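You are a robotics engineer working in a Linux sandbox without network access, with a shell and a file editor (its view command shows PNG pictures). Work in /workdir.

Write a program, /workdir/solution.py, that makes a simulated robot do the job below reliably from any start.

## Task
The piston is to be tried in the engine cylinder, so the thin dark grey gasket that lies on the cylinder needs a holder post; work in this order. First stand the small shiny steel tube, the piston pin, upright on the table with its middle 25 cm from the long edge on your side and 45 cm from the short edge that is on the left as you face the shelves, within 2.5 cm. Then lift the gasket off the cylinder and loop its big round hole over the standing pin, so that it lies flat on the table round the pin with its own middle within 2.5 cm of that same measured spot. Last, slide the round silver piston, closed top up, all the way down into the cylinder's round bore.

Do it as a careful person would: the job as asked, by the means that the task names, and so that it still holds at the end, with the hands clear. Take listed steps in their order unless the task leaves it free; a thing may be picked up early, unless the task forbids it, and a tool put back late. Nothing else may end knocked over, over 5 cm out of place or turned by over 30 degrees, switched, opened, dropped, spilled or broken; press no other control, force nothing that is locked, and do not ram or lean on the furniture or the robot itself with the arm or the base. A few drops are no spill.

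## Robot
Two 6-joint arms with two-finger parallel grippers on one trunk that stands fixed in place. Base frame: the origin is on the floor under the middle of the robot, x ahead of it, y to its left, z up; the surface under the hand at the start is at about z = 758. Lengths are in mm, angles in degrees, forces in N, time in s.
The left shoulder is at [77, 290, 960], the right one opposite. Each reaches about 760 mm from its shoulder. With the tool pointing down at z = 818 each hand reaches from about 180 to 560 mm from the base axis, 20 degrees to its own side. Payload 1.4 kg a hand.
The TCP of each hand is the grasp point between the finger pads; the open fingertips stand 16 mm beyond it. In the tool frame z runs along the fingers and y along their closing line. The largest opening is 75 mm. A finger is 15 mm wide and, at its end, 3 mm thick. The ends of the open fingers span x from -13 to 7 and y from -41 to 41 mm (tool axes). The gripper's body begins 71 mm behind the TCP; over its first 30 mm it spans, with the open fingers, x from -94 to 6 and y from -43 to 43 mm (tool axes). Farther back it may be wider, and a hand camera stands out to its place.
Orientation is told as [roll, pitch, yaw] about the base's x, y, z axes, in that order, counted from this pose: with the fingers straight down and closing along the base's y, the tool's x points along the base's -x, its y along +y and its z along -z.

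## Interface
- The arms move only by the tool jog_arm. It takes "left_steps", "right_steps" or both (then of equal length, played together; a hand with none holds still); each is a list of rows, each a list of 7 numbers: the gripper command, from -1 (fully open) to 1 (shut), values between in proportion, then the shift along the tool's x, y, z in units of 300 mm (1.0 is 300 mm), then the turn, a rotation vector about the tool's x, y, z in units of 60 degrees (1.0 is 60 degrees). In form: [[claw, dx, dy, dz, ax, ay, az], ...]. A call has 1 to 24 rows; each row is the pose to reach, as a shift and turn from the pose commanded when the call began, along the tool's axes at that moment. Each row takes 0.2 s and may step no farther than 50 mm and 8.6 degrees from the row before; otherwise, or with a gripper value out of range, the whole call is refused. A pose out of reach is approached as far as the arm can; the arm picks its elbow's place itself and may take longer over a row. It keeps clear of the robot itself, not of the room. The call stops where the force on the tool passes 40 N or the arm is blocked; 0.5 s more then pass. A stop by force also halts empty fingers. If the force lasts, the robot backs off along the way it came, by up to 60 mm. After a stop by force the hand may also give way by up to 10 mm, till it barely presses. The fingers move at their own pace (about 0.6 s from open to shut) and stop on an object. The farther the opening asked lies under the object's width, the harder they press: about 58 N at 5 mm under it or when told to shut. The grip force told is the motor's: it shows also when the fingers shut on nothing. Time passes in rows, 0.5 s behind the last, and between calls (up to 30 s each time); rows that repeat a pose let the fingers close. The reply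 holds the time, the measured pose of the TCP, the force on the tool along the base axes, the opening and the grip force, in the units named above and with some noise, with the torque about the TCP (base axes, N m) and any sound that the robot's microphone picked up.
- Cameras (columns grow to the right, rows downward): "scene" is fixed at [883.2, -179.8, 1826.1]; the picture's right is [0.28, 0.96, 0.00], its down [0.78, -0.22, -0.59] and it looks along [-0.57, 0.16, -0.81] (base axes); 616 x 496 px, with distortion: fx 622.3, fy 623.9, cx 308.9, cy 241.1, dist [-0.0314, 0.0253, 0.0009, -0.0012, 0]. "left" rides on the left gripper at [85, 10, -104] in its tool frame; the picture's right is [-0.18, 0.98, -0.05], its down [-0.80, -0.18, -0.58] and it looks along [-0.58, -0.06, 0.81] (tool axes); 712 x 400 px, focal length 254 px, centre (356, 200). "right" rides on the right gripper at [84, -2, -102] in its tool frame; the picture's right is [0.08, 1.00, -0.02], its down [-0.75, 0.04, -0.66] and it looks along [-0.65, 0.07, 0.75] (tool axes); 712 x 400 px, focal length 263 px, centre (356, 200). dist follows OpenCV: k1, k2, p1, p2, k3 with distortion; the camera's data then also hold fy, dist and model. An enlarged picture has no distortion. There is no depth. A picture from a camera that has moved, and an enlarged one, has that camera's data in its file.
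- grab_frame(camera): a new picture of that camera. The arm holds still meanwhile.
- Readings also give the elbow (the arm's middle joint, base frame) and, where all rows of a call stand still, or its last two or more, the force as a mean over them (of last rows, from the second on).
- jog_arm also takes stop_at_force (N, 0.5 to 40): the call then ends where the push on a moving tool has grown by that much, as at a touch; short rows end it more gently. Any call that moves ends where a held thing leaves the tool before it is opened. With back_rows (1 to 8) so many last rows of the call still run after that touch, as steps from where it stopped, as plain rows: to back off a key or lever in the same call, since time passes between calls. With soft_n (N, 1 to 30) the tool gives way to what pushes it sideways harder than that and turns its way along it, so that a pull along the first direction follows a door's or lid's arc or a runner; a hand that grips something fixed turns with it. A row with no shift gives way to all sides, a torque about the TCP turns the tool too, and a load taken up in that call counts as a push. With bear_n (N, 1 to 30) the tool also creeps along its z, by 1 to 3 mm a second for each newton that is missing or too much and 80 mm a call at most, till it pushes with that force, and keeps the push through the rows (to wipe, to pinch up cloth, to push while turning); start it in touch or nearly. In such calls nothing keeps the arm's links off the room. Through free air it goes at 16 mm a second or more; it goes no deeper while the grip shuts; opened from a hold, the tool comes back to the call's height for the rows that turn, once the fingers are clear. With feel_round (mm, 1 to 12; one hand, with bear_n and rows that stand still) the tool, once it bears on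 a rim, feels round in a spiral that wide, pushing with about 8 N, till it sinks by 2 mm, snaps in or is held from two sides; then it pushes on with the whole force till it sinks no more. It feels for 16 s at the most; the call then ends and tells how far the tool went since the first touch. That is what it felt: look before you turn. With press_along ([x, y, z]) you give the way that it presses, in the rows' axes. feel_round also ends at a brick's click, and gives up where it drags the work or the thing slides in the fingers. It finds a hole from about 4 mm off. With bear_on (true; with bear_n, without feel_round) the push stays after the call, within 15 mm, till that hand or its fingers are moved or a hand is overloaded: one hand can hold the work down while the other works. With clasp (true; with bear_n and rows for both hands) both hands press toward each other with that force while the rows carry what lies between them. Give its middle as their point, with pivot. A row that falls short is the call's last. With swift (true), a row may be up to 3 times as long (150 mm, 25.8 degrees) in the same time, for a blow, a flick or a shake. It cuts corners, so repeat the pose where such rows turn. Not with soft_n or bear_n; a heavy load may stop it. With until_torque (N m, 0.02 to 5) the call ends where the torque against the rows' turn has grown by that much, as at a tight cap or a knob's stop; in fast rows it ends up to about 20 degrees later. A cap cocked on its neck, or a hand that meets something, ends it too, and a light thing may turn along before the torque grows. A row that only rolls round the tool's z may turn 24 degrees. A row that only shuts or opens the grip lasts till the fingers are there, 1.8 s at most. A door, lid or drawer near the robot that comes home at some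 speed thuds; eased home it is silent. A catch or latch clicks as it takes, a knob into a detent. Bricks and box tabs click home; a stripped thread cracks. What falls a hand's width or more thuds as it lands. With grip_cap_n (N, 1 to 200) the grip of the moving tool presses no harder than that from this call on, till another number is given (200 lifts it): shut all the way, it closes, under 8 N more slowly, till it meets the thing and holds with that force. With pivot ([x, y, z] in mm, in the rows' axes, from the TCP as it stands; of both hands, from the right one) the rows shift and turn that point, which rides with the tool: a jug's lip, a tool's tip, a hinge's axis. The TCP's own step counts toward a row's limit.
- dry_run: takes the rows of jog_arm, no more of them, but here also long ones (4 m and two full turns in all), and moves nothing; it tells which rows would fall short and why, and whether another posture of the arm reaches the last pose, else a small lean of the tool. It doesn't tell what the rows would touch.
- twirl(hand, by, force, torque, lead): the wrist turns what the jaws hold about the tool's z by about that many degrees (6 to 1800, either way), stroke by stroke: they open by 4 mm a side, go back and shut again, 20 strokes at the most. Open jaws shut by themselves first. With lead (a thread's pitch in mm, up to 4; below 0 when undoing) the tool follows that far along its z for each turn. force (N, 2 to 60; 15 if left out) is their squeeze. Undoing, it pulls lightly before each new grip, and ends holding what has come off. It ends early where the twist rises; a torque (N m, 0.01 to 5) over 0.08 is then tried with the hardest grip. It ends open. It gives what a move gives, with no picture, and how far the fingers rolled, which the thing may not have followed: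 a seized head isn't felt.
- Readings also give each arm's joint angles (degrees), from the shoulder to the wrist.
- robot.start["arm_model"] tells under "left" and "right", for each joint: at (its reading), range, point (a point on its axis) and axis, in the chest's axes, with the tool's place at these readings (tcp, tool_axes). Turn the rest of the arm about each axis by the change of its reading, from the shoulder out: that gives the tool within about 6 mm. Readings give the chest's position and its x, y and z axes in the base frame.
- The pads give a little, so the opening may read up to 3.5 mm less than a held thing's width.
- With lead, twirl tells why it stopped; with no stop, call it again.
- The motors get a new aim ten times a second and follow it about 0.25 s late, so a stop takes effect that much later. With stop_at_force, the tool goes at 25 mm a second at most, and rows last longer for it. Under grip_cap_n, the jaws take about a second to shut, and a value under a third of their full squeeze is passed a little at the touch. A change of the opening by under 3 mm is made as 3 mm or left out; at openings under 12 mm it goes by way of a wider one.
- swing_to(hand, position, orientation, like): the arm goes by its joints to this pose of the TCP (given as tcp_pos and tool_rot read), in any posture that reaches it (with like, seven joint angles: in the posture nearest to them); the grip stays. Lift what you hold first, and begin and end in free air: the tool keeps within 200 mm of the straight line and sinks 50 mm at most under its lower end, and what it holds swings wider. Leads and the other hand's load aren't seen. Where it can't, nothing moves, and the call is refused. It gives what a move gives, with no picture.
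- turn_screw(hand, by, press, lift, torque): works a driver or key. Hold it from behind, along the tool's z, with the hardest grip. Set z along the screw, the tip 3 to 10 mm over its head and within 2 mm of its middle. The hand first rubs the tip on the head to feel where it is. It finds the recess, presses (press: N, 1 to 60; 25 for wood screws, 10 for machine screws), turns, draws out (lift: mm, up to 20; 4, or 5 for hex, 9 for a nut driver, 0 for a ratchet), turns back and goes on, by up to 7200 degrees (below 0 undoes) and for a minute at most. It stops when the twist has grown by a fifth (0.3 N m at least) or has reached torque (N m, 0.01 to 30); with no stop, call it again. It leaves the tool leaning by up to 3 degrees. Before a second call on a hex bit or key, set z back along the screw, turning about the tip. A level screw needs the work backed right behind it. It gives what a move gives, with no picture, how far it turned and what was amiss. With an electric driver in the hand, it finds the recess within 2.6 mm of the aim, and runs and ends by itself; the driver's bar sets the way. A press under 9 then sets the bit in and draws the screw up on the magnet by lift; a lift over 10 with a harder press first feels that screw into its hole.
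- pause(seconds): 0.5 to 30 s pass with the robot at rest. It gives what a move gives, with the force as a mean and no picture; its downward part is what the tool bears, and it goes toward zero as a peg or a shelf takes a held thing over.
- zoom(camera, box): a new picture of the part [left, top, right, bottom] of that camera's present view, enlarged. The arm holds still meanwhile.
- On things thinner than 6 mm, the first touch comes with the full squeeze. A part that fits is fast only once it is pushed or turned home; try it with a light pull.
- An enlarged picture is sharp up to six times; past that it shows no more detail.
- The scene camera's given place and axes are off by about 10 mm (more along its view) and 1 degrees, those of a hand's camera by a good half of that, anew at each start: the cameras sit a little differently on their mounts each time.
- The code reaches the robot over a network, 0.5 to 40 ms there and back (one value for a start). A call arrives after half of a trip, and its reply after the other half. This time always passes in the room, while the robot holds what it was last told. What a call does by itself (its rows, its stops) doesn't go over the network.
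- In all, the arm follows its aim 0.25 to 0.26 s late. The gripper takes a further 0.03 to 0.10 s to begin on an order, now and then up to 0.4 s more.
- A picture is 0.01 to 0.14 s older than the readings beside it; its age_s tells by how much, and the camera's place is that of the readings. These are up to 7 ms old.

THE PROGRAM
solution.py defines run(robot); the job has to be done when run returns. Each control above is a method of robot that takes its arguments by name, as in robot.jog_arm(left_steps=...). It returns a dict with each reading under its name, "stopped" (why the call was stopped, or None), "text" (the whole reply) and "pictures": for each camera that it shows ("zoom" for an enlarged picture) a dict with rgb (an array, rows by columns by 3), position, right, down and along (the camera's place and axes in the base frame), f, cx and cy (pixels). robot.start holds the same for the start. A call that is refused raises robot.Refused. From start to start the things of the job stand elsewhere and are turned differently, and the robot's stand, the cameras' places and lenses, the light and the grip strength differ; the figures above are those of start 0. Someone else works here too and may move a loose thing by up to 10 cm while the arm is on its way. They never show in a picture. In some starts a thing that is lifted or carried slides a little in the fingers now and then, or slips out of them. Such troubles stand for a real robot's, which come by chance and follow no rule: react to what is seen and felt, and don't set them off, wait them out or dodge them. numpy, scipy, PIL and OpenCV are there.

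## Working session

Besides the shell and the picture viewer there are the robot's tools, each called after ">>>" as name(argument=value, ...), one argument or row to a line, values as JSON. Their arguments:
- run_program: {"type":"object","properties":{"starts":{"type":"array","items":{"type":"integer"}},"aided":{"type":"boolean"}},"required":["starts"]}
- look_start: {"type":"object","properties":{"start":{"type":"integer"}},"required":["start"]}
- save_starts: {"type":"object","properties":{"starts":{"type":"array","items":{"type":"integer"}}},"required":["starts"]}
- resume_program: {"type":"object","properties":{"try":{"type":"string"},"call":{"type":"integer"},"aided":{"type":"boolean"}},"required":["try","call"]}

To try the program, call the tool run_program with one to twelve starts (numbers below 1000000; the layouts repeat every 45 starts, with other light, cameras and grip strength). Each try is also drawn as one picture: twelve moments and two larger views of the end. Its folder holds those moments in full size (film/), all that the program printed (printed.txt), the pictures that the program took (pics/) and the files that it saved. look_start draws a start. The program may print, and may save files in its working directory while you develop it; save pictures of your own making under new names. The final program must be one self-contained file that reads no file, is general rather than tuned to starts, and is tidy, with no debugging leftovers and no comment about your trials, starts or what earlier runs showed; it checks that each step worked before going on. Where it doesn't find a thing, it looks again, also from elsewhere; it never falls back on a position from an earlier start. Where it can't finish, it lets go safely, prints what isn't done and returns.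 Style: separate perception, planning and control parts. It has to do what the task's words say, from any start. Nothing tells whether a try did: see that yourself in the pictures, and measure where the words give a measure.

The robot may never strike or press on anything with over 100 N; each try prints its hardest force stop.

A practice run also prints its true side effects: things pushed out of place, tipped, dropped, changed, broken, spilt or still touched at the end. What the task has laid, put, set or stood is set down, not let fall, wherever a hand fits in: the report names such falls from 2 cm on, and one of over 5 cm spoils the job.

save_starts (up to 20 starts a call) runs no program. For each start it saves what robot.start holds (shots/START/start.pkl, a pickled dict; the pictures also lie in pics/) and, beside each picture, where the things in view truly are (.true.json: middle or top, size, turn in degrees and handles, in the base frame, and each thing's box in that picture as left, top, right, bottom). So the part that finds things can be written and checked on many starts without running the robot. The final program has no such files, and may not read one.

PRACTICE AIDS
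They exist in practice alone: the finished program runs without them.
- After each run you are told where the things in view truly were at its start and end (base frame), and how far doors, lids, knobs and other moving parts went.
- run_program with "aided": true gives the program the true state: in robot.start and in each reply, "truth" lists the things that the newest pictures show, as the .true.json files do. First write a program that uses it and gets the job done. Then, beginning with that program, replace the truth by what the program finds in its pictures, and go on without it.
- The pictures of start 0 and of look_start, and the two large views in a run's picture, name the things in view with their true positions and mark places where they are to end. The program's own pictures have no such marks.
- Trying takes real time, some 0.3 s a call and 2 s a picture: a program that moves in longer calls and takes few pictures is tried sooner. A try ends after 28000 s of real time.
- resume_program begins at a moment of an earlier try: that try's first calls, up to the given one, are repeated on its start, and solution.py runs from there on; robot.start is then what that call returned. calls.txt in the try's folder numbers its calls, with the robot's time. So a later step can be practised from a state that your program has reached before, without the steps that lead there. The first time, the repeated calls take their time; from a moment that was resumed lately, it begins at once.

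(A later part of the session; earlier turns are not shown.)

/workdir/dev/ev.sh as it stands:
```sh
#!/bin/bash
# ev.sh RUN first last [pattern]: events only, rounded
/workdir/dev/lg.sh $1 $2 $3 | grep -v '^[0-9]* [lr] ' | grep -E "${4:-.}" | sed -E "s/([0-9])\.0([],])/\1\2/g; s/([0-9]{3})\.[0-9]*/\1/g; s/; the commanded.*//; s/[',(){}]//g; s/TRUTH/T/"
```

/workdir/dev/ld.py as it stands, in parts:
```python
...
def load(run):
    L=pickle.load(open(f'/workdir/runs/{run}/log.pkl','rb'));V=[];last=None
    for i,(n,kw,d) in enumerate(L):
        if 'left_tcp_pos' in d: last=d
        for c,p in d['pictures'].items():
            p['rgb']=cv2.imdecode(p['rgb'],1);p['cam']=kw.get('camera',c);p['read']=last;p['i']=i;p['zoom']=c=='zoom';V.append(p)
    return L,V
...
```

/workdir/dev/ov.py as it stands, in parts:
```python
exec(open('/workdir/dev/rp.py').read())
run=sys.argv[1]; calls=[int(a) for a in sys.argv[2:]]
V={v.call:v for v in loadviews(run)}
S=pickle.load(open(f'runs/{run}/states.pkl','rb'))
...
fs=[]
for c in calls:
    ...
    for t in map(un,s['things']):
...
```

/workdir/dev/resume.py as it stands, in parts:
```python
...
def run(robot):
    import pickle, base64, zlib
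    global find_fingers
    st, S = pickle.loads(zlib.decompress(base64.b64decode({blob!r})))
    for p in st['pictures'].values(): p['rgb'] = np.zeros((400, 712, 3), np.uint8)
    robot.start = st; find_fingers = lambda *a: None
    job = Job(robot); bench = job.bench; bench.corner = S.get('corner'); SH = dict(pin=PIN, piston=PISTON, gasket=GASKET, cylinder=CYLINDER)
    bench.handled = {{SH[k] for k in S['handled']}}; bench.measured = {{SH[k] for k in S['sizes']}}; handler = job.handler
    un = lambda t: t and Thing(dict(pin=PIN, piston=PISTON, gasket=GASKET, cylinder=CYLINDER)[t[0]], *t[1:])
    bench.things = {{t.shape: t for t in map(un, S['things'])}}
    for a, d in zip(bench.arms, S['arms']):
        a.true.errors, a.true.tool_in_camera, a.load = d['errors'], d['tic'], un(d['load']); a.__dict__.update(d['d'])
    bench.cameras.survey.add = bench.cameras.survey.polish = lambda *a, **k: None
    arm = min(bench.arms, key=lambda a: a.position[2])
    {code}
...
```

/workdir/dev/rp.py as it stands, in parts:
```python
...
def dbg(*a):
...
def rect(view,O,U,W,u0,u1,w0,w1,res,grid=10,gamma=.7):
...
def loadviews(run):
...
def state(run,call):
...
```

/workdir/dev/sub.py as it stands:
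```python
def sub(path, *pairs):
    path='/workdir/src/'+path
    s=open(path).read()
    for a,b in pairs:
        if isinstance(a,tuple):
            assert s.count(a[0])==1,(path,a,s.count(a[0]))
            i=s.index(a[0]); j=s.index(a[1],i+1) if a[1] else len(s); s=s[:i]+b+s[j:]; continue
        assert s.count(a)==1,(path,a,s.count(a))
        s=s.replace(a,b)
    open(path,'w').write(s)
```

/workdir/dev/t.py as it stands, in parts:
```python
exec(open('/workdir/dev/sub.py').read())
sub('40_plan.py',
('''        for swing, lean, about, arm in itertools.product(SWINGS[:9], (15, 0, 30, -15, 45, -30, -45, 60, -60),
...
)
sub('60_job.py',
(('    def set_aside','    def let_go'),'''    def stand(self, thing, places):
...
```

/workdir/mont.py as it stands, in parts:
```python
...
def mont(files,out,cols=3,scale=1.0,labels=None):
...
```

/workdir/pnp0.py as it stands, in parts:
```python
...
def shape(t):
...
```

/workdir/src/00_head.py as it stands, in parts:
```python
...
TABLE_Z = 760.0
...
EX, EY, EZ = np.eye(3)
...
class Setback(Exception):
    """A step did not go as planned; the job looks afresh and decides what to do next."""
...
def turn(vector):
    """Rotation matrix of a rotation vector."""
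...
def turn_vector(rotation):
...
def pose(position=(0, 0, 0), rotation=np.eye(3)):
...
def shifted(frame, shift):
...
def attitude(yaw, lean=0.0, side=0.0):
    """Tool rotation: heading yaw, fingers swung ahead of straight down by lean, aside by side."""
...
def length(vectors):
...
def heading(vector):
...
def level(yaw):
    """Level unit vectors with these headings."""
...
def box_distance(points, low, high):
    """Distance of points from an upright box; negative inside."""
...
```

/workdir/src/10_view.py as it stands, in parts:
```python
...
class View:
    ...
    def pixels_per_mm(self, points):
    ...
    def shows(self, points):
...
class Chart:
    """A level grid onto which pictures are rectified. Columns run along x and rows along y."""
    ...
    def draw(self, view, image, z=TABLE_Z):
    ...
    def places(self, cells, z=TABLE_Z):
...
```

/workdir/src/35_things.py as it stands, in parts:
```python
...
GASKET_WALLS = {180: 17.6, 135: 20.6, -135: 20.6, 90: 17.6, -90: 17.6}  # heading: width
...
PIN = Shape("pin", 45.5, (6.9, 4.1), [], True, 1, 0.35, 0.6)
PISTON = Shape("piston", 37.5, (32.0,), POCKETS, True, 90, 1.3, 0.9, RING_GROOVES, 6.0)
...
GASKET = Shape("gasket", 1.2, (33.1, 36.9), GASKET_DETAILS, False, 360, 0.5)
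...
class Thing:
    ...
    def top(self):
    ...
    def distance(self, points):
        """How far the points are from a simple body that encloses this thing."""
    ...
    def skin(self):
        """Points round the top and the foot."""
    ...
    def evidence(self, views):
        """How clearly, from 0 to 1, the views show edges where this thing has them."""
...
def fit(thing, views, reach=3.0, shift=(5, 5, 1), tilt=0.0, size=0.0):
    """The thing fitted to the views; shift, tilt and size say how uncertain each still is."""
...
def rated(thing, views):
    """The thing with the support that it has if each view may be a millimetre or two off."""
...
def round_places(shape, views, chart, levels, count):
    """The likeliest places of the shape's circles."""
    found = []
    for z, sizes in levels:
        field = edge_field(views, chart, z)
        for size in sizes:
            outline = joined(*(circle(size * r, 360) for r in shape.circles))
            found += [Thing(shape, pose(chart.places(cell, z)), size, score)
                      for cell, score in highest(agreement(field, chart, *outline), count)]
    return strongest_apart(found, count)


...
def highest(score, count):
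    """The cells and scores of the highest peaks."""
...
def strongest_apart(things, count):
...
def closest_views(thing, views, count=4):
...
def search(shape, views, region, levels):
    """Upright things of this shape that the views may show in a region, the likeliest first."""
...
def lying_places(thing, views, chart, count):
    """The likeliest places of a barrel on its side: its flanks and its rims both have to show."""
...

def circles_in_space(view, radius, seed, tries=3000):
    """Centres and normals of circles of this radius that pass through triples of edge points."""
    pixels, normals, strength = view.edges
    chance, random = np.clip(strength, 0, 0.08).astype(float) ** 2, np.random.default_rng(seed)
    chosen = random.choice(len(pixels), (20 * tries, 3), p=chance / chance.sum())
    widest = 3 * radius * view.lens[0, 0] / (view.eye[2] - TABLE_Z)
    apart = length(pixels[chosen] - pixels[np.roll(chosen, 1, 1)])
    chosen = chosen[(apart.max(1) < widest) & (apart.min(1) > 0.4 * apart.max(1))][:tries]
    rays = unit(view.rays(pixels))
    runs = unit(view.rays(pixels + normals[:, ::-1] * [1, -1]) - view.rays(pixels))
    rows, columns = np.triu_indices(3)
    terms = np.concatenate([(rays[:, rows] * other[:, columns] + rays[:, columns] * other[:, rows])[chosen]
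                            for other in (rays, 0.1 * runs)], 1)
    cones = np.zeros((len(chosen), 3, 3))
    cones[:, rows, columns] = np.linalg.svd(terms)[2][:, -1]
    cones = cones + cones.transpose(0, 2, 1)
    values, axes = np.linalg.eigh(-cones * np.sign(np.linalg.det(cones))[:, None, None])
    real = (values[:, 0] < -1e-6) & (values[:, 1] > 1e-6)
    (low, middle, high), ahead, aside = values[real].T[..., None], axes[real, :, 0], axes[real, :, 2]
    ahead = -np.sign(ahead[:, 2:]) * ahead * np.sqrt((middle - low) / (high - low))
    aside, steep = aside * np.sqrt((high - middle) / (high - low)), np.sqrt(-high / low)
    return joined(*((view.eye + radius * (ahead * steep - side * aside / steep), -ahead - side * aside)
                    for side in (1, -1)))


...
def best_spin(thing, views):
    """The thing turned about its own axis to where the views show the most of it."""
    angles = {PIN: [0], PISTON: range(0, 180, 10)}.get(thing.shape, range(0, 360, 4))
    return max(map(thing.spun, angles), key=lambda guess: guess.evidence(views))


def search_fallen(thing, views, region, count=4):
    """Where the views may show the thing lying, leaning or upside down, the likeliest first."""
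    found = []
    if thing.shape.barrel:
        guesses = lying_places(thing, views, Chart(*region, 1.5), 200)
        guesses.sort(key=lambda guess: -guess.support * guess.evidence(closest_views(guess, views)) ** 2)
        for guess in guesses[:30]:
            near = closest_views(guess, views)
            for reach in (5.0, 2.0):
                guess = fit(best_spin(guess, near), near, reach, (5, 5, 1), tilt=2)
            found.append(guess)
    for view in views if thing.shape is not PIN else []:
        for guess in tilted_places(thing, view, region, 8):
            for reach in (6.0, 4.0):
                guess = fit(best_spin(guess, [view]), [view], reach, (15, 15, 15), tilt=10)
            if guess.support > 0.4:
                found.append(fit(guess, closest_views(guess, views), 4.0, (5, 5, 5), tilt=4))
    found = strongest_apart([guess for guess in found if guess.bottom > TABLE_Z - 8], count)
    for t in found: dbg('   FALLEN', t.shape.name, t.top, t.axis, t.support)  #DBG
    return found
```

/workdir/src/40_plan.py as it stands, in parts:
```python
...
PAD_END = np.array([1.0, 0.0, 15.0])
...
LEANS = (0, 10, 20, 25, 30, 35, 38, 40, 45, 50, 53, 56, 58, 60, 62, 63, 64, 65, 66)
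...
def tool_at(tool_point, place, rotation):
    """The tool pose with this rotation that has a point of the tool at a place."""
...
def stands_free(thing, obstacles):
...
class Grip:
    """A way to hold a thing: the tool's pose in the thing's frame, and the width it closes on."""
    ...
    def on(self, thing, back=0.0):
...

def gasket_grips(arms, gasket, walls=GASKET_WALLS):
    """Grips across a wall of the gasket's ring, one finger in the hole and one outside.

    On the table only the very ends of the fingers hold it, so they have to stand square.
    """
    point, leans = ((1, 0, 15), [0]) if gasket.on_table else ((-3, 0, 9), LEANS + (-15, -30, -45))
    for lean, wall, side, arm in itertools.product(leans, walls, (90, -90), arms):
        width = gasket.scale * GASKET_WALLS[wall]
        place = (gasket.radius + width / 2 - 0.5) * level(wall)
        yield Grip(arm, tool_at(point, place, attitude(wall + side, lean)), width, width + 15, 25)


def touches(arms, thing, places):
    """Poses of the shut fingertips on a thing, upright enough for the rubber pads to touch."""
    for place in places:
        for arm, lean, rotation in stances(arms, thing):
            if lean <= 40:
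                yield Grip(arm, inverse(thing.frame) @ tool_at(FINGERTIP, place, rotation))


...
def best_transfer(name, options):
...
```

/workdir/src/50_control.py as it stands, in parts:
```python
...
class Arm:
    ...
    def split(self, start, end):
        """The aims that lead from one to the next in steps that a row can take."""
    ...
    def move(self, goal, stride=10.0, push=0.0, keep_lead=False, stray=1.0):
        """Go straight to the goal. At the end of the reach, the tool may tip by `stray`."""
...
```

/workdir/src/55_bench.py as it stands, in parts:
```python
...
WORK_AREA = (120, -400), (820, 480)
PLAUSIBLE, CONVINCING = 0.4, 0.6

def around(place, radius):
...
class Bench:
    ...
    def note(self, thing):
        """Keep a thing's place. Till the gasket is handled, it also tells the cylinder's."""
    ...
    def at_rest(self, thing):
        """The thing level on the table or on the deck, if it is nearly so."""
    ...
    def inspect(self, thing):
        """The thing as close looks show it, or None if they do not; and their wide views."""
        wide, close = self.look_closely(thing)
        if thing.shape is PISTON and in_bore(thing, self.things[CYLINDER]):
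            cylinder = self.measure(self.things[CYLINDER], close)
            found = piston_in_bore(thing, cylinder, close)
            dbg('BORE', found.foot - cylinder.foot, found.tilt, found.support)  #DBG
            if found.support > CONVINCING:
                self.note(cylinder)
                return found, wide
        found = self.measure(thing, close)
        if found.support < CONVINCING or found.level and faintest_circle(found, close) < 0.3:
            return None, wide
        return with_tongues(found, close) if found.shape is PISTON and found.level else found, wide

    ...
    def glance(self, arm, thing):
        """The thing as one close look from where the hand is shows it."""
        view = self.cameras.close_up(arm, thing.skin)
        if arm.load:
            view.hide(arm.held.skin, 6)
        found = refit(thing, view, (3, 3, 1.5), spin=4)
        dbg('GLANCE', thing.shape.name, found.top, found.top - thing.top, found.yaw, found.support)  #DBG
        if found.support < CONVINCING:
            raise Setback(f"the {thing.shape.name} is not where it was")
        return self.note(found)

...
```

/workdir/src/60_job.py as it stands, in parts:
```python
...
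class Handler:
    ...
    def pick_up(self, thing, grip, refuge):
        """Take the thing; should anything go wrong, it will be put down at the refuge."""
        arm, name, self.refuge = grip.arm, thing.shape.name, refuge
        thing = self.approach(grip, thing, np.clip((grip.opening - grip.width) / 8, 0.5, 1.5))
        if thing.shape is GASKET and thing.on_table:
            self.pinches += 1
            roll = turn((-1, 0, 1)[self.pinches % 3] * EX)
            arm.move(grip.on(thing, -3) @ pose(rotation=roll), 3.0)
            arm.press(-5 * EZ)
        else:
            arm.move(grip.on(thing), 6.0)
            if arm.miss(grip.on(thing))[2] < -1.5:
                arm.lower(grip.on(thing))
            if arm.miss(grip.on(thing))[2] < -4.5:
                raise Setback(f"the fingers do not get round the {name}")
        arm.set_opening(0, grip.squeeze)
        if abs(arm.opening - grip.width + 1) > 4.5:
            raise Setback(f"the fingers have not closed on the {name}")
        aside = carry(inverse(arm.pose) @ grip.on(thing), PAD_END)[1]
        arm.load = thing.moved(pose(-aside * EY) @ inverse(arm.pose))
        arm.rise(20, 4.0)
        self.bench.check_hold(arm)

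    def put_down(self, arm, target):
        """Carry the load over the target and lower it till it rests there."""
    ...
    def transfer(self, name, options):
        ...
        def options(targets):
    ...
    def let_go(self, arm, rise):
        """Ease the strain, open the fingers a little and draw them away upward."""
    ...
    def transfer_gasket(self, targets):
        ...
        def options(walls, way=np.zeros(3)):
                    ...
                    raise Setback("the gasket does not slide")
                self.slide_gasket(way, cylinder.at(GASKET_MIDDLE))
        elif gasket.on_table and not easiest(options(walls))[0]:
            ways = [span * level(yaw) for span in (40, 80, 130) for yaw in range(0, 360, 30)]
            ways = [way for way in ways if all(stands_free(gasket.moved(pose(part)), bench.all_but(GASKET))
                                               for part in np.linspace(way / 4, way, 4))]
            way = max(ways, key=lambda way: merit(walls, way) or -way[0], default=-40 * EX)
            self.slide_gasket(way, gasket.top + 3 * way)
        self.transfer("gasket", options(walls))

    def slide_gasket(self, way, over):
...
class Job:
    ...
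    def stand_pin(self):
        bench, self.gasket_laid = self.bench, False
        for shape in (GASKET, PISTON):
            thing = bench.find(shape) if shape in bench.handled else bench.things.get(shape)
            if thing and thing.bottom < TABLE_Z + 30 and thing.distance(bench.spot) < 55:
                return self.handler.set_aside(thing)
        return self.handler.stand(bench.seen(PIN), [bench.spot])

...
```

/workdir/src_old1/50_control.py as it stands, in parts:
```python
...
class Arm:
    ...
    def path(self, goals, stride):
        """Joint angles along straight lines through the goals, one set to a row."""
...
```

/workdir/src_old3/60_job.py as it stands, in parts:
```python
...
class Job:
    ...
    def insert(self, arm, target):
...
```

```bash
cd /workdir && python3 - <<'E'
exec(open('dev/sub.py').read())
sub('40_plan.py',
(('def gasket_grips(','def touches('),'''def gasket_grips(arms, gasket, walls=GASKET_WALLS):
    """Grips across a wall of the gasket's ring, one finger in the hole and one outside.

    The tapering pads have to be centred on the wall. On the table only their very ends hold it,
    so there they have to stand square.
    """
    leans = [0] if gasket.on_table else LEANS + (-15, -30)
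    for lean, wall, side, arm in itertools.product(leans, walls, (90, -90), arms):
        middle = [np.interp(lean, (-30, 0, 25), axis) for axis in ((-5, -2.3, -0.5), (0, 0, 0), (11, 6.5, 6.5))]
        width = gasket.scale * GASKET_WALLS[wall]
        tool = tool_at(PAD_END if gasket.on_table else middle,
                       (gasket.radius + width / 2 - 0.5) * level(wall), attitude(wall + side, lean))
        yield Grip(arm, tool, width, width + 15, 20)


'''))
sub('60_job.py',
("np.clip((grip.opening - grip.width) / 8, 0.5, 1.5))","np.clip((grip.opening - grip.width) / 20, 0.7, 1.5))"),
('''        self.transfer("gasket", options(walls))
''','''        gasket, grip, target = best_transfer("gasket", options(walls))
        self.pick_up_squarely(gasket, grip, target)
        self.put_down(grip.arm, target)

    def pick_up_squarely(self, gasket, grip, refuge):
        """The gasket twists, and then works loose, in pads that are off its wall's middle."""
        arm, along_wall = grip.arm, np.cross(EZ, grip.tool[:3, 1])
        self.pick_up(gasket, grip, refuge)
        for _ in range(2):
            gasket, slip = self.bench.things[GASKET], grip.tool @ arm.load.frame
            if length(turn_vector(slip[:3, :3])) < 5.5 or not gasket.level:
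                return
            dbg('REGRIP', turn_vector(slip[:3, :3]), slip[:3, 3] @ along_wall)  #DBG
            arm.move(grip.on(gasket), 4.0)
            self.let_go(arm, 25)
            grip = replace(grip, tool=shifted(grip.tool, -(slip[:3, 3] @ along_wall) * along_wall))
            self.pick_up(self.bench.at_rest(self.bench.things[GASKET].levelled), grip, refuge)
'''))
E
cat > /tmp/t3.py <<'E'
import sys; sys.path.insert(0,'/workdir/dev')
from rp import *
run='040_start45'
V=[v for v in loadviews(run) if 110<v.call<330]
print([(v.call) for v in V if not v.zoom])
pin=state(run,100)['T']['pin']; print(pin.top,pin.scale,pin.stretch,pin.height)
c=pin.top*[1,1,0]+[1,35,760+pin.radius]
fs=[]
for v in V:
    if v.shows(c[None])[0] and v.pixels_per_mm(c)>0.75:
        cv2.imwrite(f'v/o{v.call}.png',rect(v,c,EY,EX,-50,50,-35,35,.4,0)); fs.append(f'v/o{v.call}.png')
mont(fs[:25],'v/a.png',5,1)
E
python3 /tmp/t3.py; sed -n '20,273p' src/10_view.py
```

```text
[116, 119, 122, 125, 131, 134, 140, 143, 146, 149, 152, 154, 156, 158, 160, 162, 164, 166, 168, 170, 172, 176, 178, 180, 182, 184, 186, 188, 190, 192, 197, 200, 206, 209, 214, 217, 220, 223, 245, 248, 251, 254, 257, 260, 266, 269, 275, 278, 281, 283, 285, 287, 289, 291, 293, 295, 297, 299, 301, 305, 307, 309, 311, 313, 315, 317, 319, 321, 323, 326]
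[391.11 122.78 808.22] 1.084957105297398 0.9836644646273633 48.55913563073386
        axes = np.array([picture["right"], picture["down"], picture["along"]]).T
        self.camera = camera
        self.stated = pose(picture["position"], Rotation.from_matrix(axes).as_matrix())
        self.pose = self.stated
        self.posture = posture
        self.own_error = np.zeros(6)


class View:
    """An undistorted picture with its camera's geometry."""

    def __init__(self, station, picture):
        self.station = station
        self.lens = np.array([[picture["f"], 0, picture["cx"] - 0.5],
                              [0, picture.get("fy", picture["f"]), picture["cy"] - 0.5],
                              [0, 0, 1]])
        self.rgb = np.ascontiguousarray(picture["rgb"], np.uint8)
        self.free = np.full(self.rgb.shape[:2], 255, np.uint8)
        if picture.get("dist") is not None:
            distortion = np.array(picture["dist"], float)
            self.rgb = cv2.undistort(self.rgb, self.lens, distortion)
            self.free = cv2.undistort(self.free, self.lens, distortion)
        self.free = cv2.erode(np.uint8(self.free == 255), np.ones((5, 5)), borderValue=0)

    @property
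    def eye(self):
        return self.station.pose[:3, 3]

    def project(self, points):
        local = (np.asarray(points, float) - self.eye) @ (self.station.pose[:3, :3] @ self.lens.T)
        return np.where(local[..., 2:] > 1, local[..., :2] / np.maximum(local[..., 2:], 1), -1e4)

    def rays(self, pixels):
        pixels = np.concatenate([pixels, np.ones_like(pixels[..., :1])], -1)
        return pixels @ (self.station.pose[:3, :3] @ np.linalg.inv(self.lens)).T

    def on_plane(self, pixels, z=TABLE_Z):
        rays = self.rays(pixels)
        return self.eye + rays * (z - self.eye[2]) / rays[..., 2:]

    def pixels_per_mm(self, points):
        return self.lens[0, 0] / np.maximum((points - self.eye) @ self.station.pose[:3, 2], 1)

    def hide(self, corners, margin=0):
        """Mark the pixels that a convex body covers."""
        pixels = self.project(corners)
        pixels = pixels[pixels[:, 0] > -1e4]
        if len(pixels) > 2:
            hull = cv2.convexHull(np.clip(pixels, -5000, 5000).round().astype(np.int32))
            cv2.fillConvexPoly(self.free, hull, 0)
            cv2.polylines(self.free, [hull], True, 0, 2 * int(margin) + 1)

    def only(self, corners):
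        """This view with all but the pixels of a convex body hidden."""
        part = copy.copy(self)
        part.free = self.free.copy()
        part.hide(corners)
        part.free ^= self.free
        return part

    def shows(self, points):
        return sample(self.free, self.project(points), cv2.INTER_NEAREST) > 0

    @property
    @functools.lru_cache(maxsize=1)
    def tone(self):
        """Logarithmic brightness and two colour contrasts, which the exposure hardly changes."""
        red, green, blue = cv2.split(np.log(self.rgb.astype(np.float32) + 12))
        colour = cv2.GaussianBlur(np.dstack([red - blue, red - green]), (0, 0), 0.6)
        return np.dstack([(red + green + blue) / 3, colour])

    @property
    @functools.lru_cache(maxsize=10)
    def tensor(self):
        """Products of the colour gradients: xx, xy and yy."""
        smooth = cv2.GaussianBlur(self.tone, (0, 0), 0.5)
        dx, dy = (cv2.Sobel(smooth, cv2.CV_32F, *order, scale=0.125) for order in ((1, 0), (0, 1)))
        return np.dstack([(dx * dx).sum(2), (dx * dy).sum(2), (dy * dy).sum(2)])

    def edges(self):
        """The pixels that lie on edges, with their normals and strengths."""
        xx, xy, yy = cv2.split(self.tensor)
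        gap, angle = np.hypot(xx - yy, 2 * xy), np.arctan2(2 * xy, xx - yy) / 2
        strength = np.sqrt((xx + yy + gap) / 2) - np.sqrt(np.maximum(xx + yy - gap, 0) / 2)
        chosen = np.nonzero((strength > 0.015) & (self.free > 0))
        pixels, here = np.c_[chosen[1], chosen[0]], strength[chosen]
        normals = np.c_[np.cos(angle[chosen]), np.sin(angle[chosen])]
        before, after = sample(strength, pixels - normals), sample(strength, pixels + normals)
        peak = (here >= before) & (here > after)
        fraction = (after - before)[peak] / (2 * (2 * here - before - after)[peak])
        pixels = np.float32(pixels[peak] + fraction[:, None] * normals[peak])
        return pixels, normals[peak], here[peak]

    def edges_on_plane(self, z, farthest=1500.0):
        """The edges as they would lie at this height: places, short runs along them, strengths."""
        pixels, normals, strength = self.edges
        below = -unit(self.rays(pixels))[:, 2] > max(abs(self.eye[2] - z) / farthest, 0.2)
        places = self.on_plane(pixels[below], z)
        runs = self.on_plane(pixels[below] + normals[below, ::-1] * [1, -1], z) - places
        return places, runs, strength[below]

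    def edge_strength(self, pixels, normals):
        """How much faster the colour changes along the normals than across them."""
        xx, xy, yy = np.moveaxis(sample(self.tensor, pixels), -1, 0)
        nx, ny = normals[..., 0], normals[..., 1]
        along = np.maximum(xx * nx * nx + 2 * xy * nx * ny + yy * ny * ny, 0)
        return np.maximum(np.sqrt(along) - np.sqrt(np.maximum(xx + yy - along, 0)), 0)

    def trace(self, points, tangents):
        """Pixels and picture normals of edge points."""
        pixels = self.project(points)
        run = unit(self.project(points + 0.1 * tangents) - pixels)
        return pixels, np.stack([run[..., 1], -run[..., 0]], -1)


def sample(image, pixels, method=cv2.INTER_LINEAR):
    """The image's values at any array of pixels; zero outside."""
    flat = np.asarray(pixels, np.float32).reshape(-1, 2)
    rows = np.zeros(((len(flat) // 1024 + 1) * 1024, 2), np.float32)
    rows[:len(flat)] = flat
    values = cv2.remap(image, rows.reshape(-1, 1024, 2), None, method)
    return values.reshape(len(rows), -1)[:len(flat)].reshape(pixels.shape[:-1] + image.shape[2:])


class Chart:
    """A level grid onto which pictures are rectified. Columns run along x and rows along y."""

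    def __init__(self, low, high, cell):
        self.low, self.cell = np.array(low, float), cell
        self.size = tuple(int(n) for n in (np.array(high) - self.low) / cell)

    def homography(self, view, z=TABLE_Z):
        origin = np.r_[self.low, z] - view.eye
        basis = np.c_[self.cell * EX, self.cell * EY, origin]
        return view.lens @ view.station.pose[:3, :3].T @ basis

    def draw(self, view, image, z=TABLE_Z):
        return cv2.warpPerspective(image, self.homography(view, z), self.size,
                                   flags=cv2.INTER_LINEAR | cv2.WARP_INVERSE_MAP)

    def cover(self, view, usable, coarsest, z=TABLE_Z):
        """The cells that usable pixels show, with no more than `coarsest` mm to a pixel."""
        x = np.float32(self.low[0] - view.eye[0] + self.cell * np.arange(self.size[0]))[None]
        y = np.float32(self.low[1] - view.eye[1] + self.cell * np.arange(self.size[1]))[:, None]
        height, along = view.eye[2] - z, view.station.pose[:3, 2]
        ahead = x * along[0] + y * along[1] - height * along[2] > 10
        fine = x * x + y * y + height ** 2 < coarsest * height * view.lens[0, 0]
        return ahead & fine & (self.draw(view, np.float32(usable), z) > 0.99)

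    def places(self, cells, z=TABLE_Z):
        flat = self.low + self.cell * np.asarray(cells, float)
        return np.concatenate([flat, np.full_like(flat[..., :1], z)], -1)


def polyline(corners, spacing, closed=False, trim=0.0):
    """Edge points and tangents along straight lines through the corners."""
    corners = np.array(corners, float)
    ends = np.roll(corners, -1, 0) if closed else corners[1:]
    points, tangents = [], []
    for a, b in zip(corners, ends):
        span = length(b - a) - 2 * trim
        count = max(1, round(span / spacing))
        points += [a + unit(b - a) * (trim + span * (i + 0.5) / count) for i in range(count)]
        tangents += [unit(b - a)] * count
    return np.array(points), np.array(tangents)


def circle(radius, count, centre=(0, 0, 0)):
    """Edge points and tangents round a level circle."""
    angles = np.arange(count) * 360.0 / count
    return centre + radius * level(angles), level(angles + 90)


def joined(*parts):
    return tuple(np.concatenate(columns) for columns in zip(*parts))


def edge_evidence(view, points, tangents, faint=0.03):
    """From 0 to 1, how clearly each edge point shows; and whether it is in view at all."""
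    pixels, normals = view.trace(points, tangents)
    strength = view.edge_strength(pixels, normals)
    shown = sample(view.free, pixels, cv2.INTER_NEAREST) > 0
    return shown * strength ** 2 / (strength ** 2 + faint ** 2), shown


def in_batches(function, items, size=200):
    """A function of a long array, worked out piece by piece to spare memory."""
    return np.concatenate([function(part) for part in np.array_split(items, len(items) // size + 1)])


def best_shift(view, points, tangents, shifts, faint=0.03):
    """Of the shifts, the one that brings the outline onto the most edges."""
    def merit(some):
        return edge_evidence(view, points + some[:, None], tangents, faint)[0].sum(1)

    return shifts[in_batches(merit, shifts).argmax()]


def nearest_edges(view, pixels, normals, reach):
    """Offsets along the normals to the best edge within reach (pixels), and its strength."""
    steps = np.arange(-np.ceil(2 * reach) - 1, np.ceil(2 * reach) + 2) / 2
    line = pixels[:, None] + steps[:, None] * normals[:, None]
    beside = normals[:, None, ::-1] * [1, -1]
    profile = np.mean([view.edge_strength(line + k * beside, normals[:, None])
                       for k in (-1, 0, 1)], 0)
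    before, here, after = profile[:, :-2], profile[:, 1:-1], profile[:, 2:]
    peaks = np.where((here >= before) & (here > after), here, 0)
    merit = peaks / (peaks + 0.08) * np.exp(-(steps[1:-1] / reach) ** 2)
    best = np.arange(len(pixels)), merit.argmax(1)
    bend = np.maximum(2 * here[best] - before[best] - after[best], 1e-6)
    fraction = np.clip((after[best] - before[best]) / (2 * bend), -0.5, 0.5)
    return steps[1:-1][best[1]] + fraction / 2, peaks[best]


def fit_edges(views, outline, guess, spread, reaches):
    """Fit a shape's parameters to the edges in the views.

    outline(parameters, view) gives edge points, their tangents and which of them face the view.
    `spread` is the guess's uncertainty, and `reaches` says how far (mm) edges are sought in each
    round. Returns the parameters and, for each view, the share of the outline that is in view
    and the share of that part which lies on edges.
    """
    guess, spread = np.array(guess, float), np.array(spread, float)
    free = np.flatnonzero(spread)
    values, shares = guess.copy(), np.zeros((len(views), 2))
    for reach in reaches:
        slopes, misses, weights = [np.zeros((0, len(free)))], [np.zeros(0)], [np.zeros(0)]
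        for index, view in enumerate(views):
            points, tangents, facing = outline(values, view)
            used = facing & view.shows(points)
            shares[index] = used.sum() / max(facing.sum(), 1), 0
            if used.sum() < 5:
                continue
            pixels, normals = view.trace(points[used], tangents[used])
            scale = np.median(view.pixels_per_mm(points[used]))
            offsets, strength = nearest_edges(view, pixels, normals, max(reach * scale, 1.5))
            noise = np.hypot(0.35, 0.25 * reach * scale)
            moved = [view.project(outline(values + 0.01 * spread * row, view)[0][used])
                     for row in np.eye(len(values))[free]]
            slopes.append(((np.array(moved) - pixels) * normals).sum(2).T / 0.01 / noise)
            misses.append(offsets / noise)
            weights.append(strength ** 2 / (strength ** 2 + 0.03 ** 2))
            near = np.abs(offsets) < np.hypot(0.8, 0.4 * scale)
            shares[index, 1] = np.mean(near & (strength > 0.02))
        slope, miss, weight = map(np.concatenate, (slopes, misses, weights))
        prior, step = (values - guess)[free] / spread[free], np.zeros(len(free))
        for _ in range(5):
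            weighted = slope.T * (0.3 * weight / (1 + (miss - slope @ step) ** 2))
            step = np.linalg.solve(weighted @ slope + np.eye(len(free)), weighted @ miss - prior)
        values[free] += step * spread[free]
    return values, shares
```

View /workdir/v/a.png

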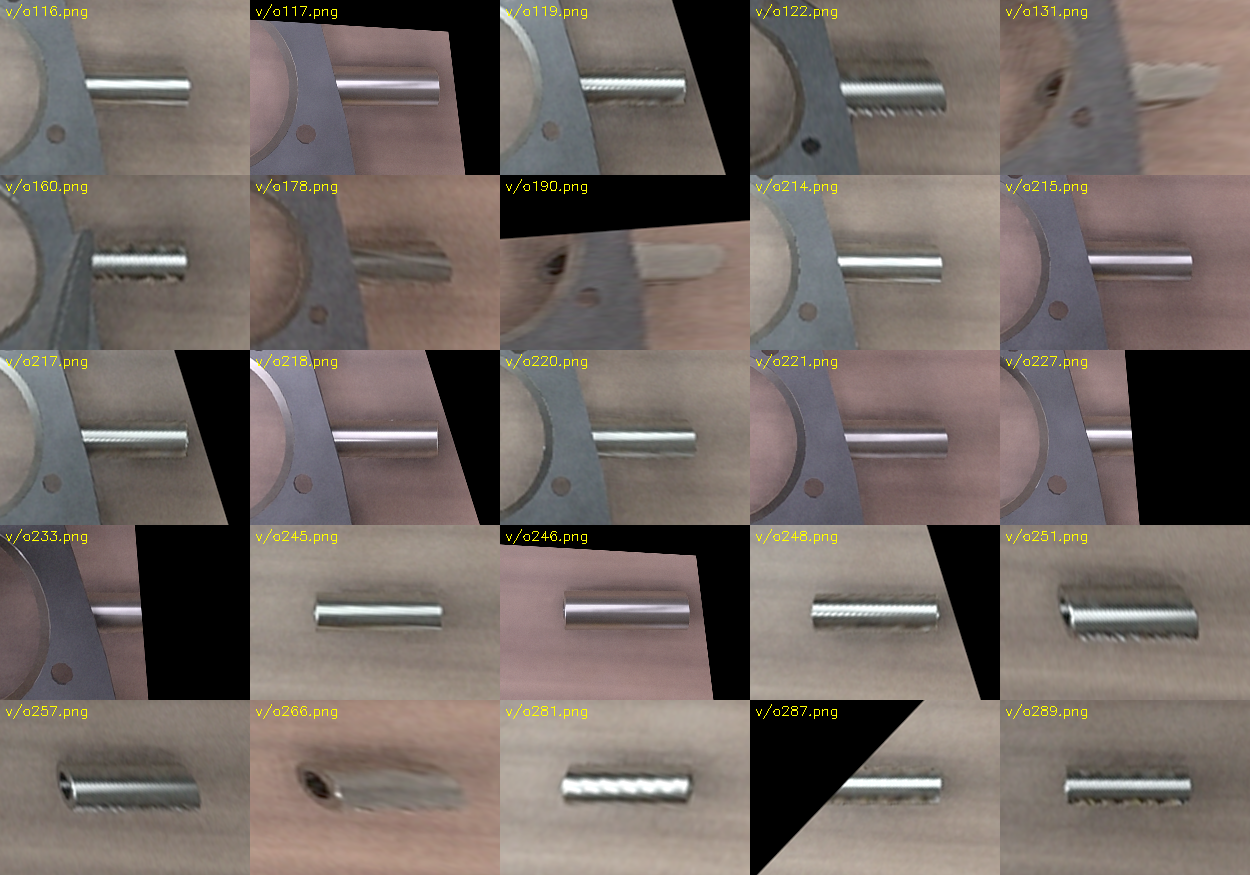

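```bash
cd /workdir && grep FALLEN runs/040_start45/dbg.txt | awk '$1<335' | cut -c1-90; cat > /tmp/t4.py <<'E'
import sys; sys.path.insert(0,'/workdir/dev')
from rp import *
run='040_start45'
V={v.call:v for v in loadviews(run) if 110<v.call<330}
pin=state(run,100)['T']['pin']
true=replace(pin,frame=pose((391,183.5,760+pin.radius),turn(90*level(180))))
t=fit(true,[V[246]],3,(5,5,1),tilt=2); print(t.top,t.axis,t.support)
print({c:round(rated(t,[v]).support,2) for c,v in V.items() if v.shows(t.top[None])[0]})
for calls in ((116,119),(245,248),[c for c in V if 280<c<322 and not V[c].zoom]):
    views=[V[c] for c in calls]
    G=lying_places(pin,views,Chart(*(around(pin.top,190) if len(calls)==2 else WORK_AREA),1.5),200)
    print([(i,round(float(g.support),2),round(g.evidence(closest_views(g,views)),2)) for i,g in enumerate(G) if length(g.skin.mean(0)-t.skin.mean(0))<10],[(round(float(g.support),2),round(g.evidence(closest_views(g,views)),2)) for g in G[:30:5]])
E
python3 /tmp/t4.py | sed 's/np.float64//g'
```

```text
120    FALLEN pin [241.28   7.61 767.88] [-0.96  0.28  0.  ] 0.69
120    FALLEN pin [386.4  191.14 767.52] [-0.27  0.96 -0.01] 0.46
120    FALLEN pin [443.28 134.07 768.42] [-0.18  0.98 -0.06] 0.46
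120    FALLEN pin [241.16 -10.58 767.7 ] [-0.89  0.45  0.  ] 0.44
192    FALLEN pin [ 737.4  -223.62  768.91] [-0.94  0.34 -0.06] 0.39
192    FALLEN pin [ 775.55 -211.02  767.3 ] [-0.66 -0.75  0.04] 0.38
192    FALLEN pin [ 747.69 -198.8   767.81] [-0.98  0.18 -0.03] 0.36
192    FALLEN pin [ 768.21 -212.01  765.28] [-0.36 -0.93  0.08] 0.36
218    FALLEN gasket [390.5   91.21 769.73] [ 0.07 -0.15  0.99] 0.94
249    FALLEN pin [241.46   7.1  767.35] [-0.98  0.19 -0.  ] 0.57
249    FALLEN pin [289.73   0.87 767.32] [ 0.99 -0.13 -0.01] 0.49
249    FALLEN pin [215.08 -40.01 767.5 ] [-0.58 -0.82  0.04] 0.48
249    FALLEN pin [286.54 -28.88 767.43] [ 0.9  -0.43 -0.01] 0.46
321    FALLEN pin [ 774.78 -203.37  767.16] [-0.9   0.43 -0.04] 0.36
321    FALLEN pin [ 800.57 -183.42  765.58] [0.82 0.57 0.01] 0.35
321    FALLEN pin [ 770.07 -183.17  767.51] [-0.52 -0.85  0.  ] 0.34
321    FALLEN pin [ 797.36 -141.36  766.2 ] [0.52 0.85 0.  ] 0.34
[391.03 181.64 767.38] [0. 1. 0.] 0.8867924528301887
{116: (0.42), 117: (0.65), 119: (0.54), 122: (0.31), 131: (0.49), 152: (0.51), 158: (0.7), 160: (0.9), 176: (0.42), 178: (0.38), 180: (0.3), 184: (0.31), 190: (0.5), 214: (0.51), 215: (0.41), 217: (0.38), 218: (0.44), 220: (0.25), 221: (0.13), 245: (0.62), 246: (0.89), 248: (0.52), 251: (0.81), 257: (0.77), 266: (0.71), 281: (0.71), 287: (0.39), 289: (0.65), 305: (0.72), 307: (0.69), 309: (0.56), 313: (0.57), 319: (0.83)}
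[(5, 0.15, (0.24)), (7, 0.13, (0.34)), (99, 0.08, (0.17))] [(0.21, (0.4)), (0.15, (0.24)), (0.12, (0.29)), (0.11, (0.19)), (0.1, (0.14)), (0.1, (0.31))]
[(24, 0.07, (0.33)), (28, 0.06, (0.27)), (34, 0.06, (0.14)), (43, 0.06, (0.23)), (49, 0.05, (0.18)), (56, 0.05, (0.22)), (67, 0.05, (0.16))] [(0.1, (0.35)), (0.09, (0.39)), (0.09, (0.32)), (0.08, (0.37)), (0.08, (0.24)), (0.07, (0.15))]
[(79, 0.16, (0.25)), (82, 0.16, (0.24))] [(0.4, (0.4)), (0.31, (0.36)), (0.28, (0.28)), (0.25, (0.17)), (0.24, (0.16)), (0.24, (0.13))]
```

```bash
cd /workdir && python3 - <<'E'
import glob,re,numpy as np,collections
D=collections.defaultdict(list)
for r in glob.glob('runs/039_*')+glob.glob('runs/040_*')+glob.glob('runs/036_*')+glob.glob('runs/037_*'):
    if r.endswith('040_start45') or r.endswith('037_start50'): continue
    for l in open(r+'/dbg.txt'):
        m=re.search(r'MEASURE (\w+) .*\] (\S+) (\S+) (\S+) (\S+) tilted (\S+) (\S+)',l)
        if m: D[m[1]].append((float(m[4]),float(m[5]),r[5:]+':'+l.split()[0]))
        m=re.search(r'GLANCE (\w+) .*\] (\S+) (\S+)',l)
        if m: D['g'+m[1]].append((float(m[3]),0,r[5:]+':'+l.split()[0]))
for k,v in D.items():
    v.sort(); print(k,len(v),[(a,b,c.replace('_start','/')) for a,b,c in v[:9]],np.percentile([a for a,_,_ in v],[10,50]))
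E
python3 - <<'E'
exec(open('/workdir/dev/sub.py').read())
sub('35_things.py',
("def circles_in_space(",'''def oddness(views, chart, z):
    """From 0 to 1, how much each cell at height z stands out from what is round it."""
    total, seen = 0.0, 0.3
    for view in views:
        picture, cover = chart.draw(view, view.rgb, z), chart.cover(view, view.free, 3.0, z)
        ratio = np.log((np.float32(picture) + 12) / (np.float32(cv2.medianBlur(picture, 33)) + 12))
        contrast = ratio.mean(2) ** 2 + 9 * ratio.var(2)
        total, seen = total + cover * contrast / (contrast + 0.2 ** 2), seen + cover
    return total / seen


def lone_bars(thing, views, chart, count):
    """The likeliest places of a slim barrel on its side: an odd bar with plain table round it."""
    odd, found = oddness(views, chart, TABLE_Z + thing.radius), []
    steps = chart.cell * np.arange(-30, 31)
    cells = np.dstack(np.meshgrid(steps, steps, [0]))
    half = np.array([thing.height / 2, thing.radius, thing.radius])
    for yaw in range(0, 180, 6):
        outside = box_distance(cells @ turn(yaw * EZ), -half, half)
        bar, rim = outside < 0, (outside > 3) & (outside < 11)
        for cell, score in highest(cv2.filter2D(odd, -1, bar / bar.sum() - rim / rim.sum()), count):
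            top = chart.places(cell, TABLE_Z + thing.radius) + half[0] * level(yaw)
            found.append(replace(thing, frame=pose(top, turn(90 * level(yaw + 90))), support=score))
    return strongest_apart(found, count)


def circles_in_space('''))
E
cat > /tmp/t4.py <<'E'
import sys; sys.path.insert(0,'/workdir/dev')
from rp import *
run='040_start45'
V={v.call:v for v in loadviews(run) if 110<v.call<330}
pin=state(run,100)['T']['pin']; fs=[]
for calls in ((116,119),(245,248),(251,254),(266,269),[c for c in V if 151<c<193 and not V[c].zoom],[c for c in V if 280<c<322 and not V[c].zoom]):
    views=[V[c] for c in calls]; ch=Chart(*(around(pin.top,190) if len(calls)==2 else WORK_AREA),1.5); t=time.time()
    G=lone_bars(pin,views,ch,6)
    print([(g.skin.mean(0)[:2].round().tolist(),round(heading(g.axis)),round(float(g.support),2)) for g in G],round(time.time()-t,1))
    cv2.imwrite(f'v/o{calls[0]}.png',255*oddness(views,ch,767)); fs.append(f'v/o{calls[0]}.png')
mont(fs[-2:],'v/a.png',2,1)
E
python3 /tmp/t4.py
```

```text
pin 185 [(0.06, 0.0, '036/11:67'), (0.1, 0.0, '040/53:78'), (0.92, 0.86, '040/51:79'), (0.92, 0.88, '036/15:120'), (0.93, 0.73, '037/21:115'), (0.93, 0.79, '040/54:52'), (0.93, 0.85, '040/53:194'), (0.93, 0.87, '036/15:174'), (0.93, 0.87, '036/15:69')] [0.94 0.98]
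gpin 44 [(0.87, 0, '039/69:55'), (0.9, 0, '036/4:45'), (0.92, 0, '039/67:55'), (0.92, 0, '040/57:55'), (0.95, 0, '036/29:45'), (0.95, 0, '037/21:44'), (0.95, 0, '037/4:45'), (0.95, 0, '039/49:55'), (0.95, 0, '039/74:55')] [0.95 0.98]
gasket 140 [(0.06, 0.06, '036/0:126'), (0.83, 0.72, '040/51:87'), (0.83, 0.73, '036/19:75'), (0.85, 0.65, '037/23:78'), (0.85, 0.83, '040/59:90'), (0.86, 0.7, '039/68:87'), (0.86, 0.86, '037/23:128'), (0.87, 0.78, '037/23:183'), (0.88, 0.77, '039/67:187')] [0.89 0.92]
ggasket 85 [(0.78, 0, '039/68:90'), (0.85, 0, '036/4:90'), (0.85, 0, '037/23:81'), (0.85, 0, '037/24:95'), (0.85, 0, '037/28:80'), (0.85, 0, '039/50:107'), (0.85, 0, '039/74:102'), (0.85, 0, '040/55:102'), (0.86, 0, '036/12:79')] [0.86 0.92]
piston 61 [(0.03, 0.04, '039/68:183'), (0.06, 0.05, '036/13:167'), (0.06, 0.07, '037/21:163'), (0.06, 0.09, '039/49:177'), (0.07, 0.05, '040/53:208'), (0.07, 0.13, '037/24:173'), (0.08, 0.06, '036/14:167'), (0.1, 0.04, '037/26:170'), (0.82, 0.73, '039/68:189')] [0.08 0.97]
cylinder 96 [(0.39, 0.98, '037/27:202'), (0.55, 0.57, '037/20:138'), (0.67, 0.47, '040/55:195'), (0.73, 0.96, '036/15:141'), (0.75, 0.47, '040/52:241'), (0.81, 0.84, '040/51:152'), (0.81, 0.96, '036/12:138'), (0.82, 0.97, '036/1:139'), (0.82, 0.97, '037/47:141')] [0.83 0.89]
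gpiston 53 [(0.05, 0, '037/26:147'), (0.05, 0, '039/49:151'), (0.07, 0, '037/21:138'), (0.07, 0, '040/53:183'), (0.09, 0, '037/24:147'), (0.1, 0, '036/13:146'), (0.11, 0, '036/14:144'), (0.8, 0, '037/24:188'), (0.8, 0, '037/26:186')] [0.102 0.89 ]
gcylinder 44 [(0.67, 0, '036/15:154'), (0.69, 0, '039/67:161'), (0.71, 0, '037/21:198'), (0.73, 0, '036/12:152'), (0.74, 0, '036/16:156'), (0.75, 0, '037/21:188'), (0.76, 0, '040/46:159'), (0.76, 0, '040/54:166'), (0.79, 0, '036/1:152')] [0.743 0.88 ]
[([236.0, -7.0], 60, 0.38), ([276.0, -36.0], 72, 0.37), ([579.0, 15.0], 84, 0.36), ([464.0, 87.0], 78, 0.35), ([390.0, 164.0], 90, 0.35), ([279.0, -16.0], 84, 0.34)] 0.1
[([392.0, 158.0], 90, 0.55), ([392.0, 156.0], 66, 0.4), ([390.0, 158.0], 114, 0.38), ([278.0, -33.0], 72, 0.38), ([237.0, -6.0], 60, 0.37), ([579.0, 18.0], 90, 0.36)] 0.1
[([393.0, 159.0], 90, 0.44), ([390.0, 158.0], 66, 0.37), ([390.0, 158.0], 114, 0.35), ([236.0, -6.0], 60, 0.33), ([231.0, -12.0], 84, 0.31), ([240.0, -4.0], 36, 0.31)] 0.1
[([300.0, 213.0], 0, 0.52), ([299.0, 213.0], 174, 0.48), ([258.0, 228.0], 120, 0.46), ([302.0, 212.0], 24, 0.39), ([255.0, 230.0], 96, 0.38), ([263.0, 224.0], 144, 0.38)] 0.1
[([766.0, 102.0], 66, 0.42), ([618.0, 25.0], 102, 0.41), ([582.0, 14.0], 96, 0.38), ([748.0, 311.0], 0, 0.38), ([619.0, 24.0], 78, 0.37), ([366.0, 51.0], 150, 0.37)] 0.9
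[([390.0, 156.0], 90, 0.54), ([339.0, 257.0], 90, 0.43), ([618.0, 23.0], 102, 0.4), ([765.0, 99.0], 66, 0.4), ([256.0, 227.0], 90, 0.39), ([582.0, 12.0], 96, 0.38)] 0.9[ WARN:0@4.243] global loadsave.cpp:1063 imwrite_ Unsupported depth image for selected encoder is fallbacked to CV_8U.
```

View /workdir/v/a.png

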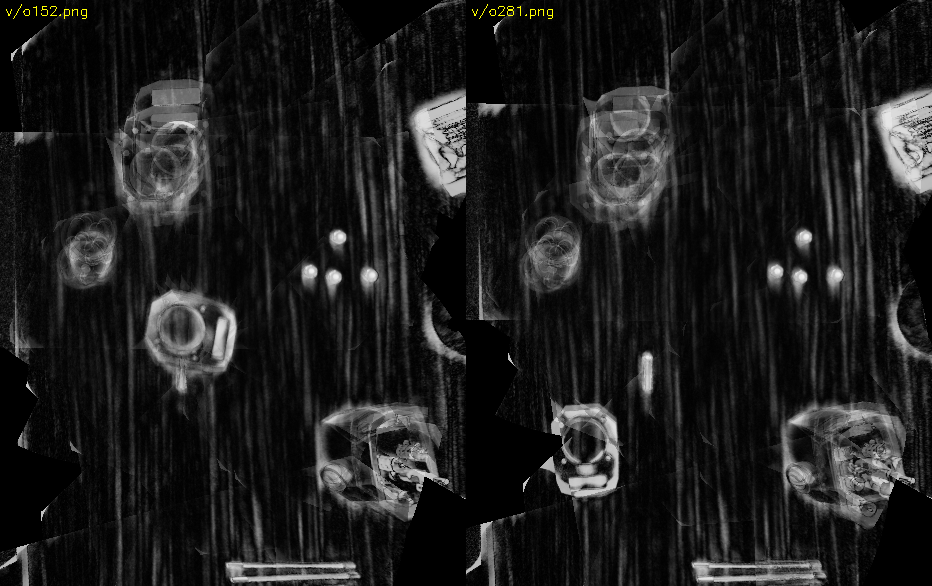

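```bash
cd /workdir && python3 - <<'E'
exec(open('/workdir/dev/sub.py').read())
sub('35_things.py',
(("def lone_bars(","def circles_in_space("),'''def lone_bars(thing, views, chart, count):
    """The likeliest places of a slim barrel on its side: an odd bar with plain table beside it."""
    odd, steps = oddness(views, chart, TABLE_Z + thing.radius), chart.cell * np.arange(-30, 31)
    half, yaws = np.array([thing.height / 2, thing.radius, thing.radius]), range(0, 180, 5)

    def merit(yaw):
        local = np.dstack(np.meshgrid(steps, steps, [0])) @ turn(yaw * EZ)
        outside = box_distance(local, -half, half)
        thirds = [(outside < 0) & (np.round(1.5 * local[..., 0] / half[0]) == i) for i in (-1, 0, 1)]
        sides = [(np.abs(outside - 7) < 4) & (side * local[..., 1] > 0) for side in (1, -1)]
        means = [cv2.filter2D(odd, -1, part / part.sum()) for part in thirds + sides]
        return np.min(means[:3], 0) - np.max(means[3:], 0)

    merits, found = np.dstack([merit(yaw) for yaw in yaws]), []
    for cell, score in highest(merits.max(2), count):
        yaw = yaws[merits[cell[1], cell[0]].argmax()]
        top = chart.places(cell, TABLE_Z + thing.radius) + half[0] * level(yaw)
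        found.append(replace(thing, frame=pose(top, turn(90 * level(yaw + 90))), support=2 * score))
    return found


'''),
('''    found = []
    if thing.shape.barrel:
        guesses = lying_places''','''    if thing.shape is PIN:
        return lone_bars(thing, views, Chart(*region, 1.5), count)
    found = []
    if thing.shape.barrel:
        guesses = lying_places'''),
("for view in views if thing.shape is not PIN else []:","for view in views:"),
('''    angles = {PIN: [0], PISTON: range(0, 180, 10)}.get(thing.shape, range(0, 360, 4))
''','''    angles = range(0, 180, 10) if thing.shape.barrel else range(0, 360, 4)
'''))
sub('55_bench.py',
("PLAUSIBLE, CONVINCING = 0.4, 0.6","PLAUSIBLE, LIKELY, CONVINCING = 0.4, 0.6, 0.7"),
('''            if found.support > CONVINCING:
                self.note(cylinder)''','''            if found.support > LIKELY:
                self.note(cylinder)'''),
('''        if found.support < CONVINCING:
            raise Setback(f"the {thing.shape.name} is not where''','''        if found.support < LIKELY:
            raise Setback(f"the {thing.shape.name} is not where'''))
sub('60_job.py',
('''            if thing and thing.bottom < TABLE_Z + 30 and thing.distance(bench.spot) < 55:
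                return''','''            if thing and thing.bottom < TABLE_Z + 30 and (
                    thing.distance(bench.spot) < 55 or not stands_free(bench.things[PIN], [thing])):
                return'''))
E
python3 /tmp/t4.py 2>/dev/null; sed -i 's/^    bench.cameras.survey.add = /    if {bool(os.environ.get("TOUR"))}: bench.tour()\n    else: bench.cameras.survey.add = /' dev/resume.py; python3 dev/ov.py 037_start20 135 138; cp v/a.png v/b.png;  python3 dev/ov.py 040_start52 238 241; python3 -c "
import cv2,numpy as np
cv2.imwrite('/workdir/v/a.png',np.vstack([cv2.imread('/workdir/v/b.png'),cv2.imread('/workdir/v/a.png')]))"; dev/ev.sh 037_start20 130 150 MEAS; dev/ev.sh 040_start52 236 250 'MEAS|GLA'
```

```text
[([234.0, -9.0], 55, 0.67), ([389.0, 161.0], 75, 0.61), ([417.0, 90.0], 90, 0.46), ([269.0, -25.0], 150, 0.43), ([459.0, 87.0], 100, 0.42), ([579.0, 14.0], 85, 0.41)] 0.4
[([392.0, 156.0], 90, 1.0), ([236.0, -9.0], 55, 0.64), ([275.0, -33.0], 80, 0.45), ([270.0, -24.0], 155, 0.44), ([579.0, 14.0], 90, 0.39), ([279.0, -15.0], 85, 0.32)] 0.4
[([389.0, 159.0], 85, 0.8), ([240.0, -7.0], 40, 0.49), ([258.0, 3.0], 30, 0.39), ([315.0, 216.0], 50, 0.37), ([276.0, -1.0], 100, 0.37), ([233.0, -25.0], 120, 0.34)] 0.4
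[([299.0, 213.0], 0, 0.98), ([257.0, 231.0], 110, 0.77), ([387.0, 152.0], 95, 0.62), ([258.0, -42.0], 0, 0.44), ([231.0, -1.0], 55, 0.32), ([287.0, 12.0], 100, 0.22)] 0.4
[([768.0, 104.0], 65, 0.65), ([752.0, 309.0], 0, 0.6), ([159.0, 478.0], 90, 0.6), ([698.0, 332.0], 35, 0.5), ([618.0, 20.0], 100, 0.47), ([618.0, 305.0], 30, 0.46)] 2.3
[([390.0, 161.0], 90, 1.02), ([768.0, 101.0], 60, 0.64), ([338.0, 266.0], 80, 0.62), ([309.0, 317.0], 55, 0.55), ([151.0, 404.0], 85, 0.54), ([618.0, 306.0], 35, 0.54)] 2.2
132 MEASURE piston [298 -95.51 797] [0.91 1.46 -1.34] 44.49 1.02 0.98 0.97 tilted 0.32 0.98
138 MEASURE cylinder [487 -50.49 827] [12.72 -5.66 -0.61] -85.85 1.02 0.55 0.57 tilted 2.21 0.56
144 MEASURE cylinder [473 -42.58 827] [-16.13 12.23 -1.07] -85.0 1.02 0.9 0.98 tilted 0.61 0.89
241 MEASURE cylinder [487 -36.33 825] [-1.44 1.83 -0.77] -43.9 0.99 0.75 0.47 tilted 0.14 0.75
```

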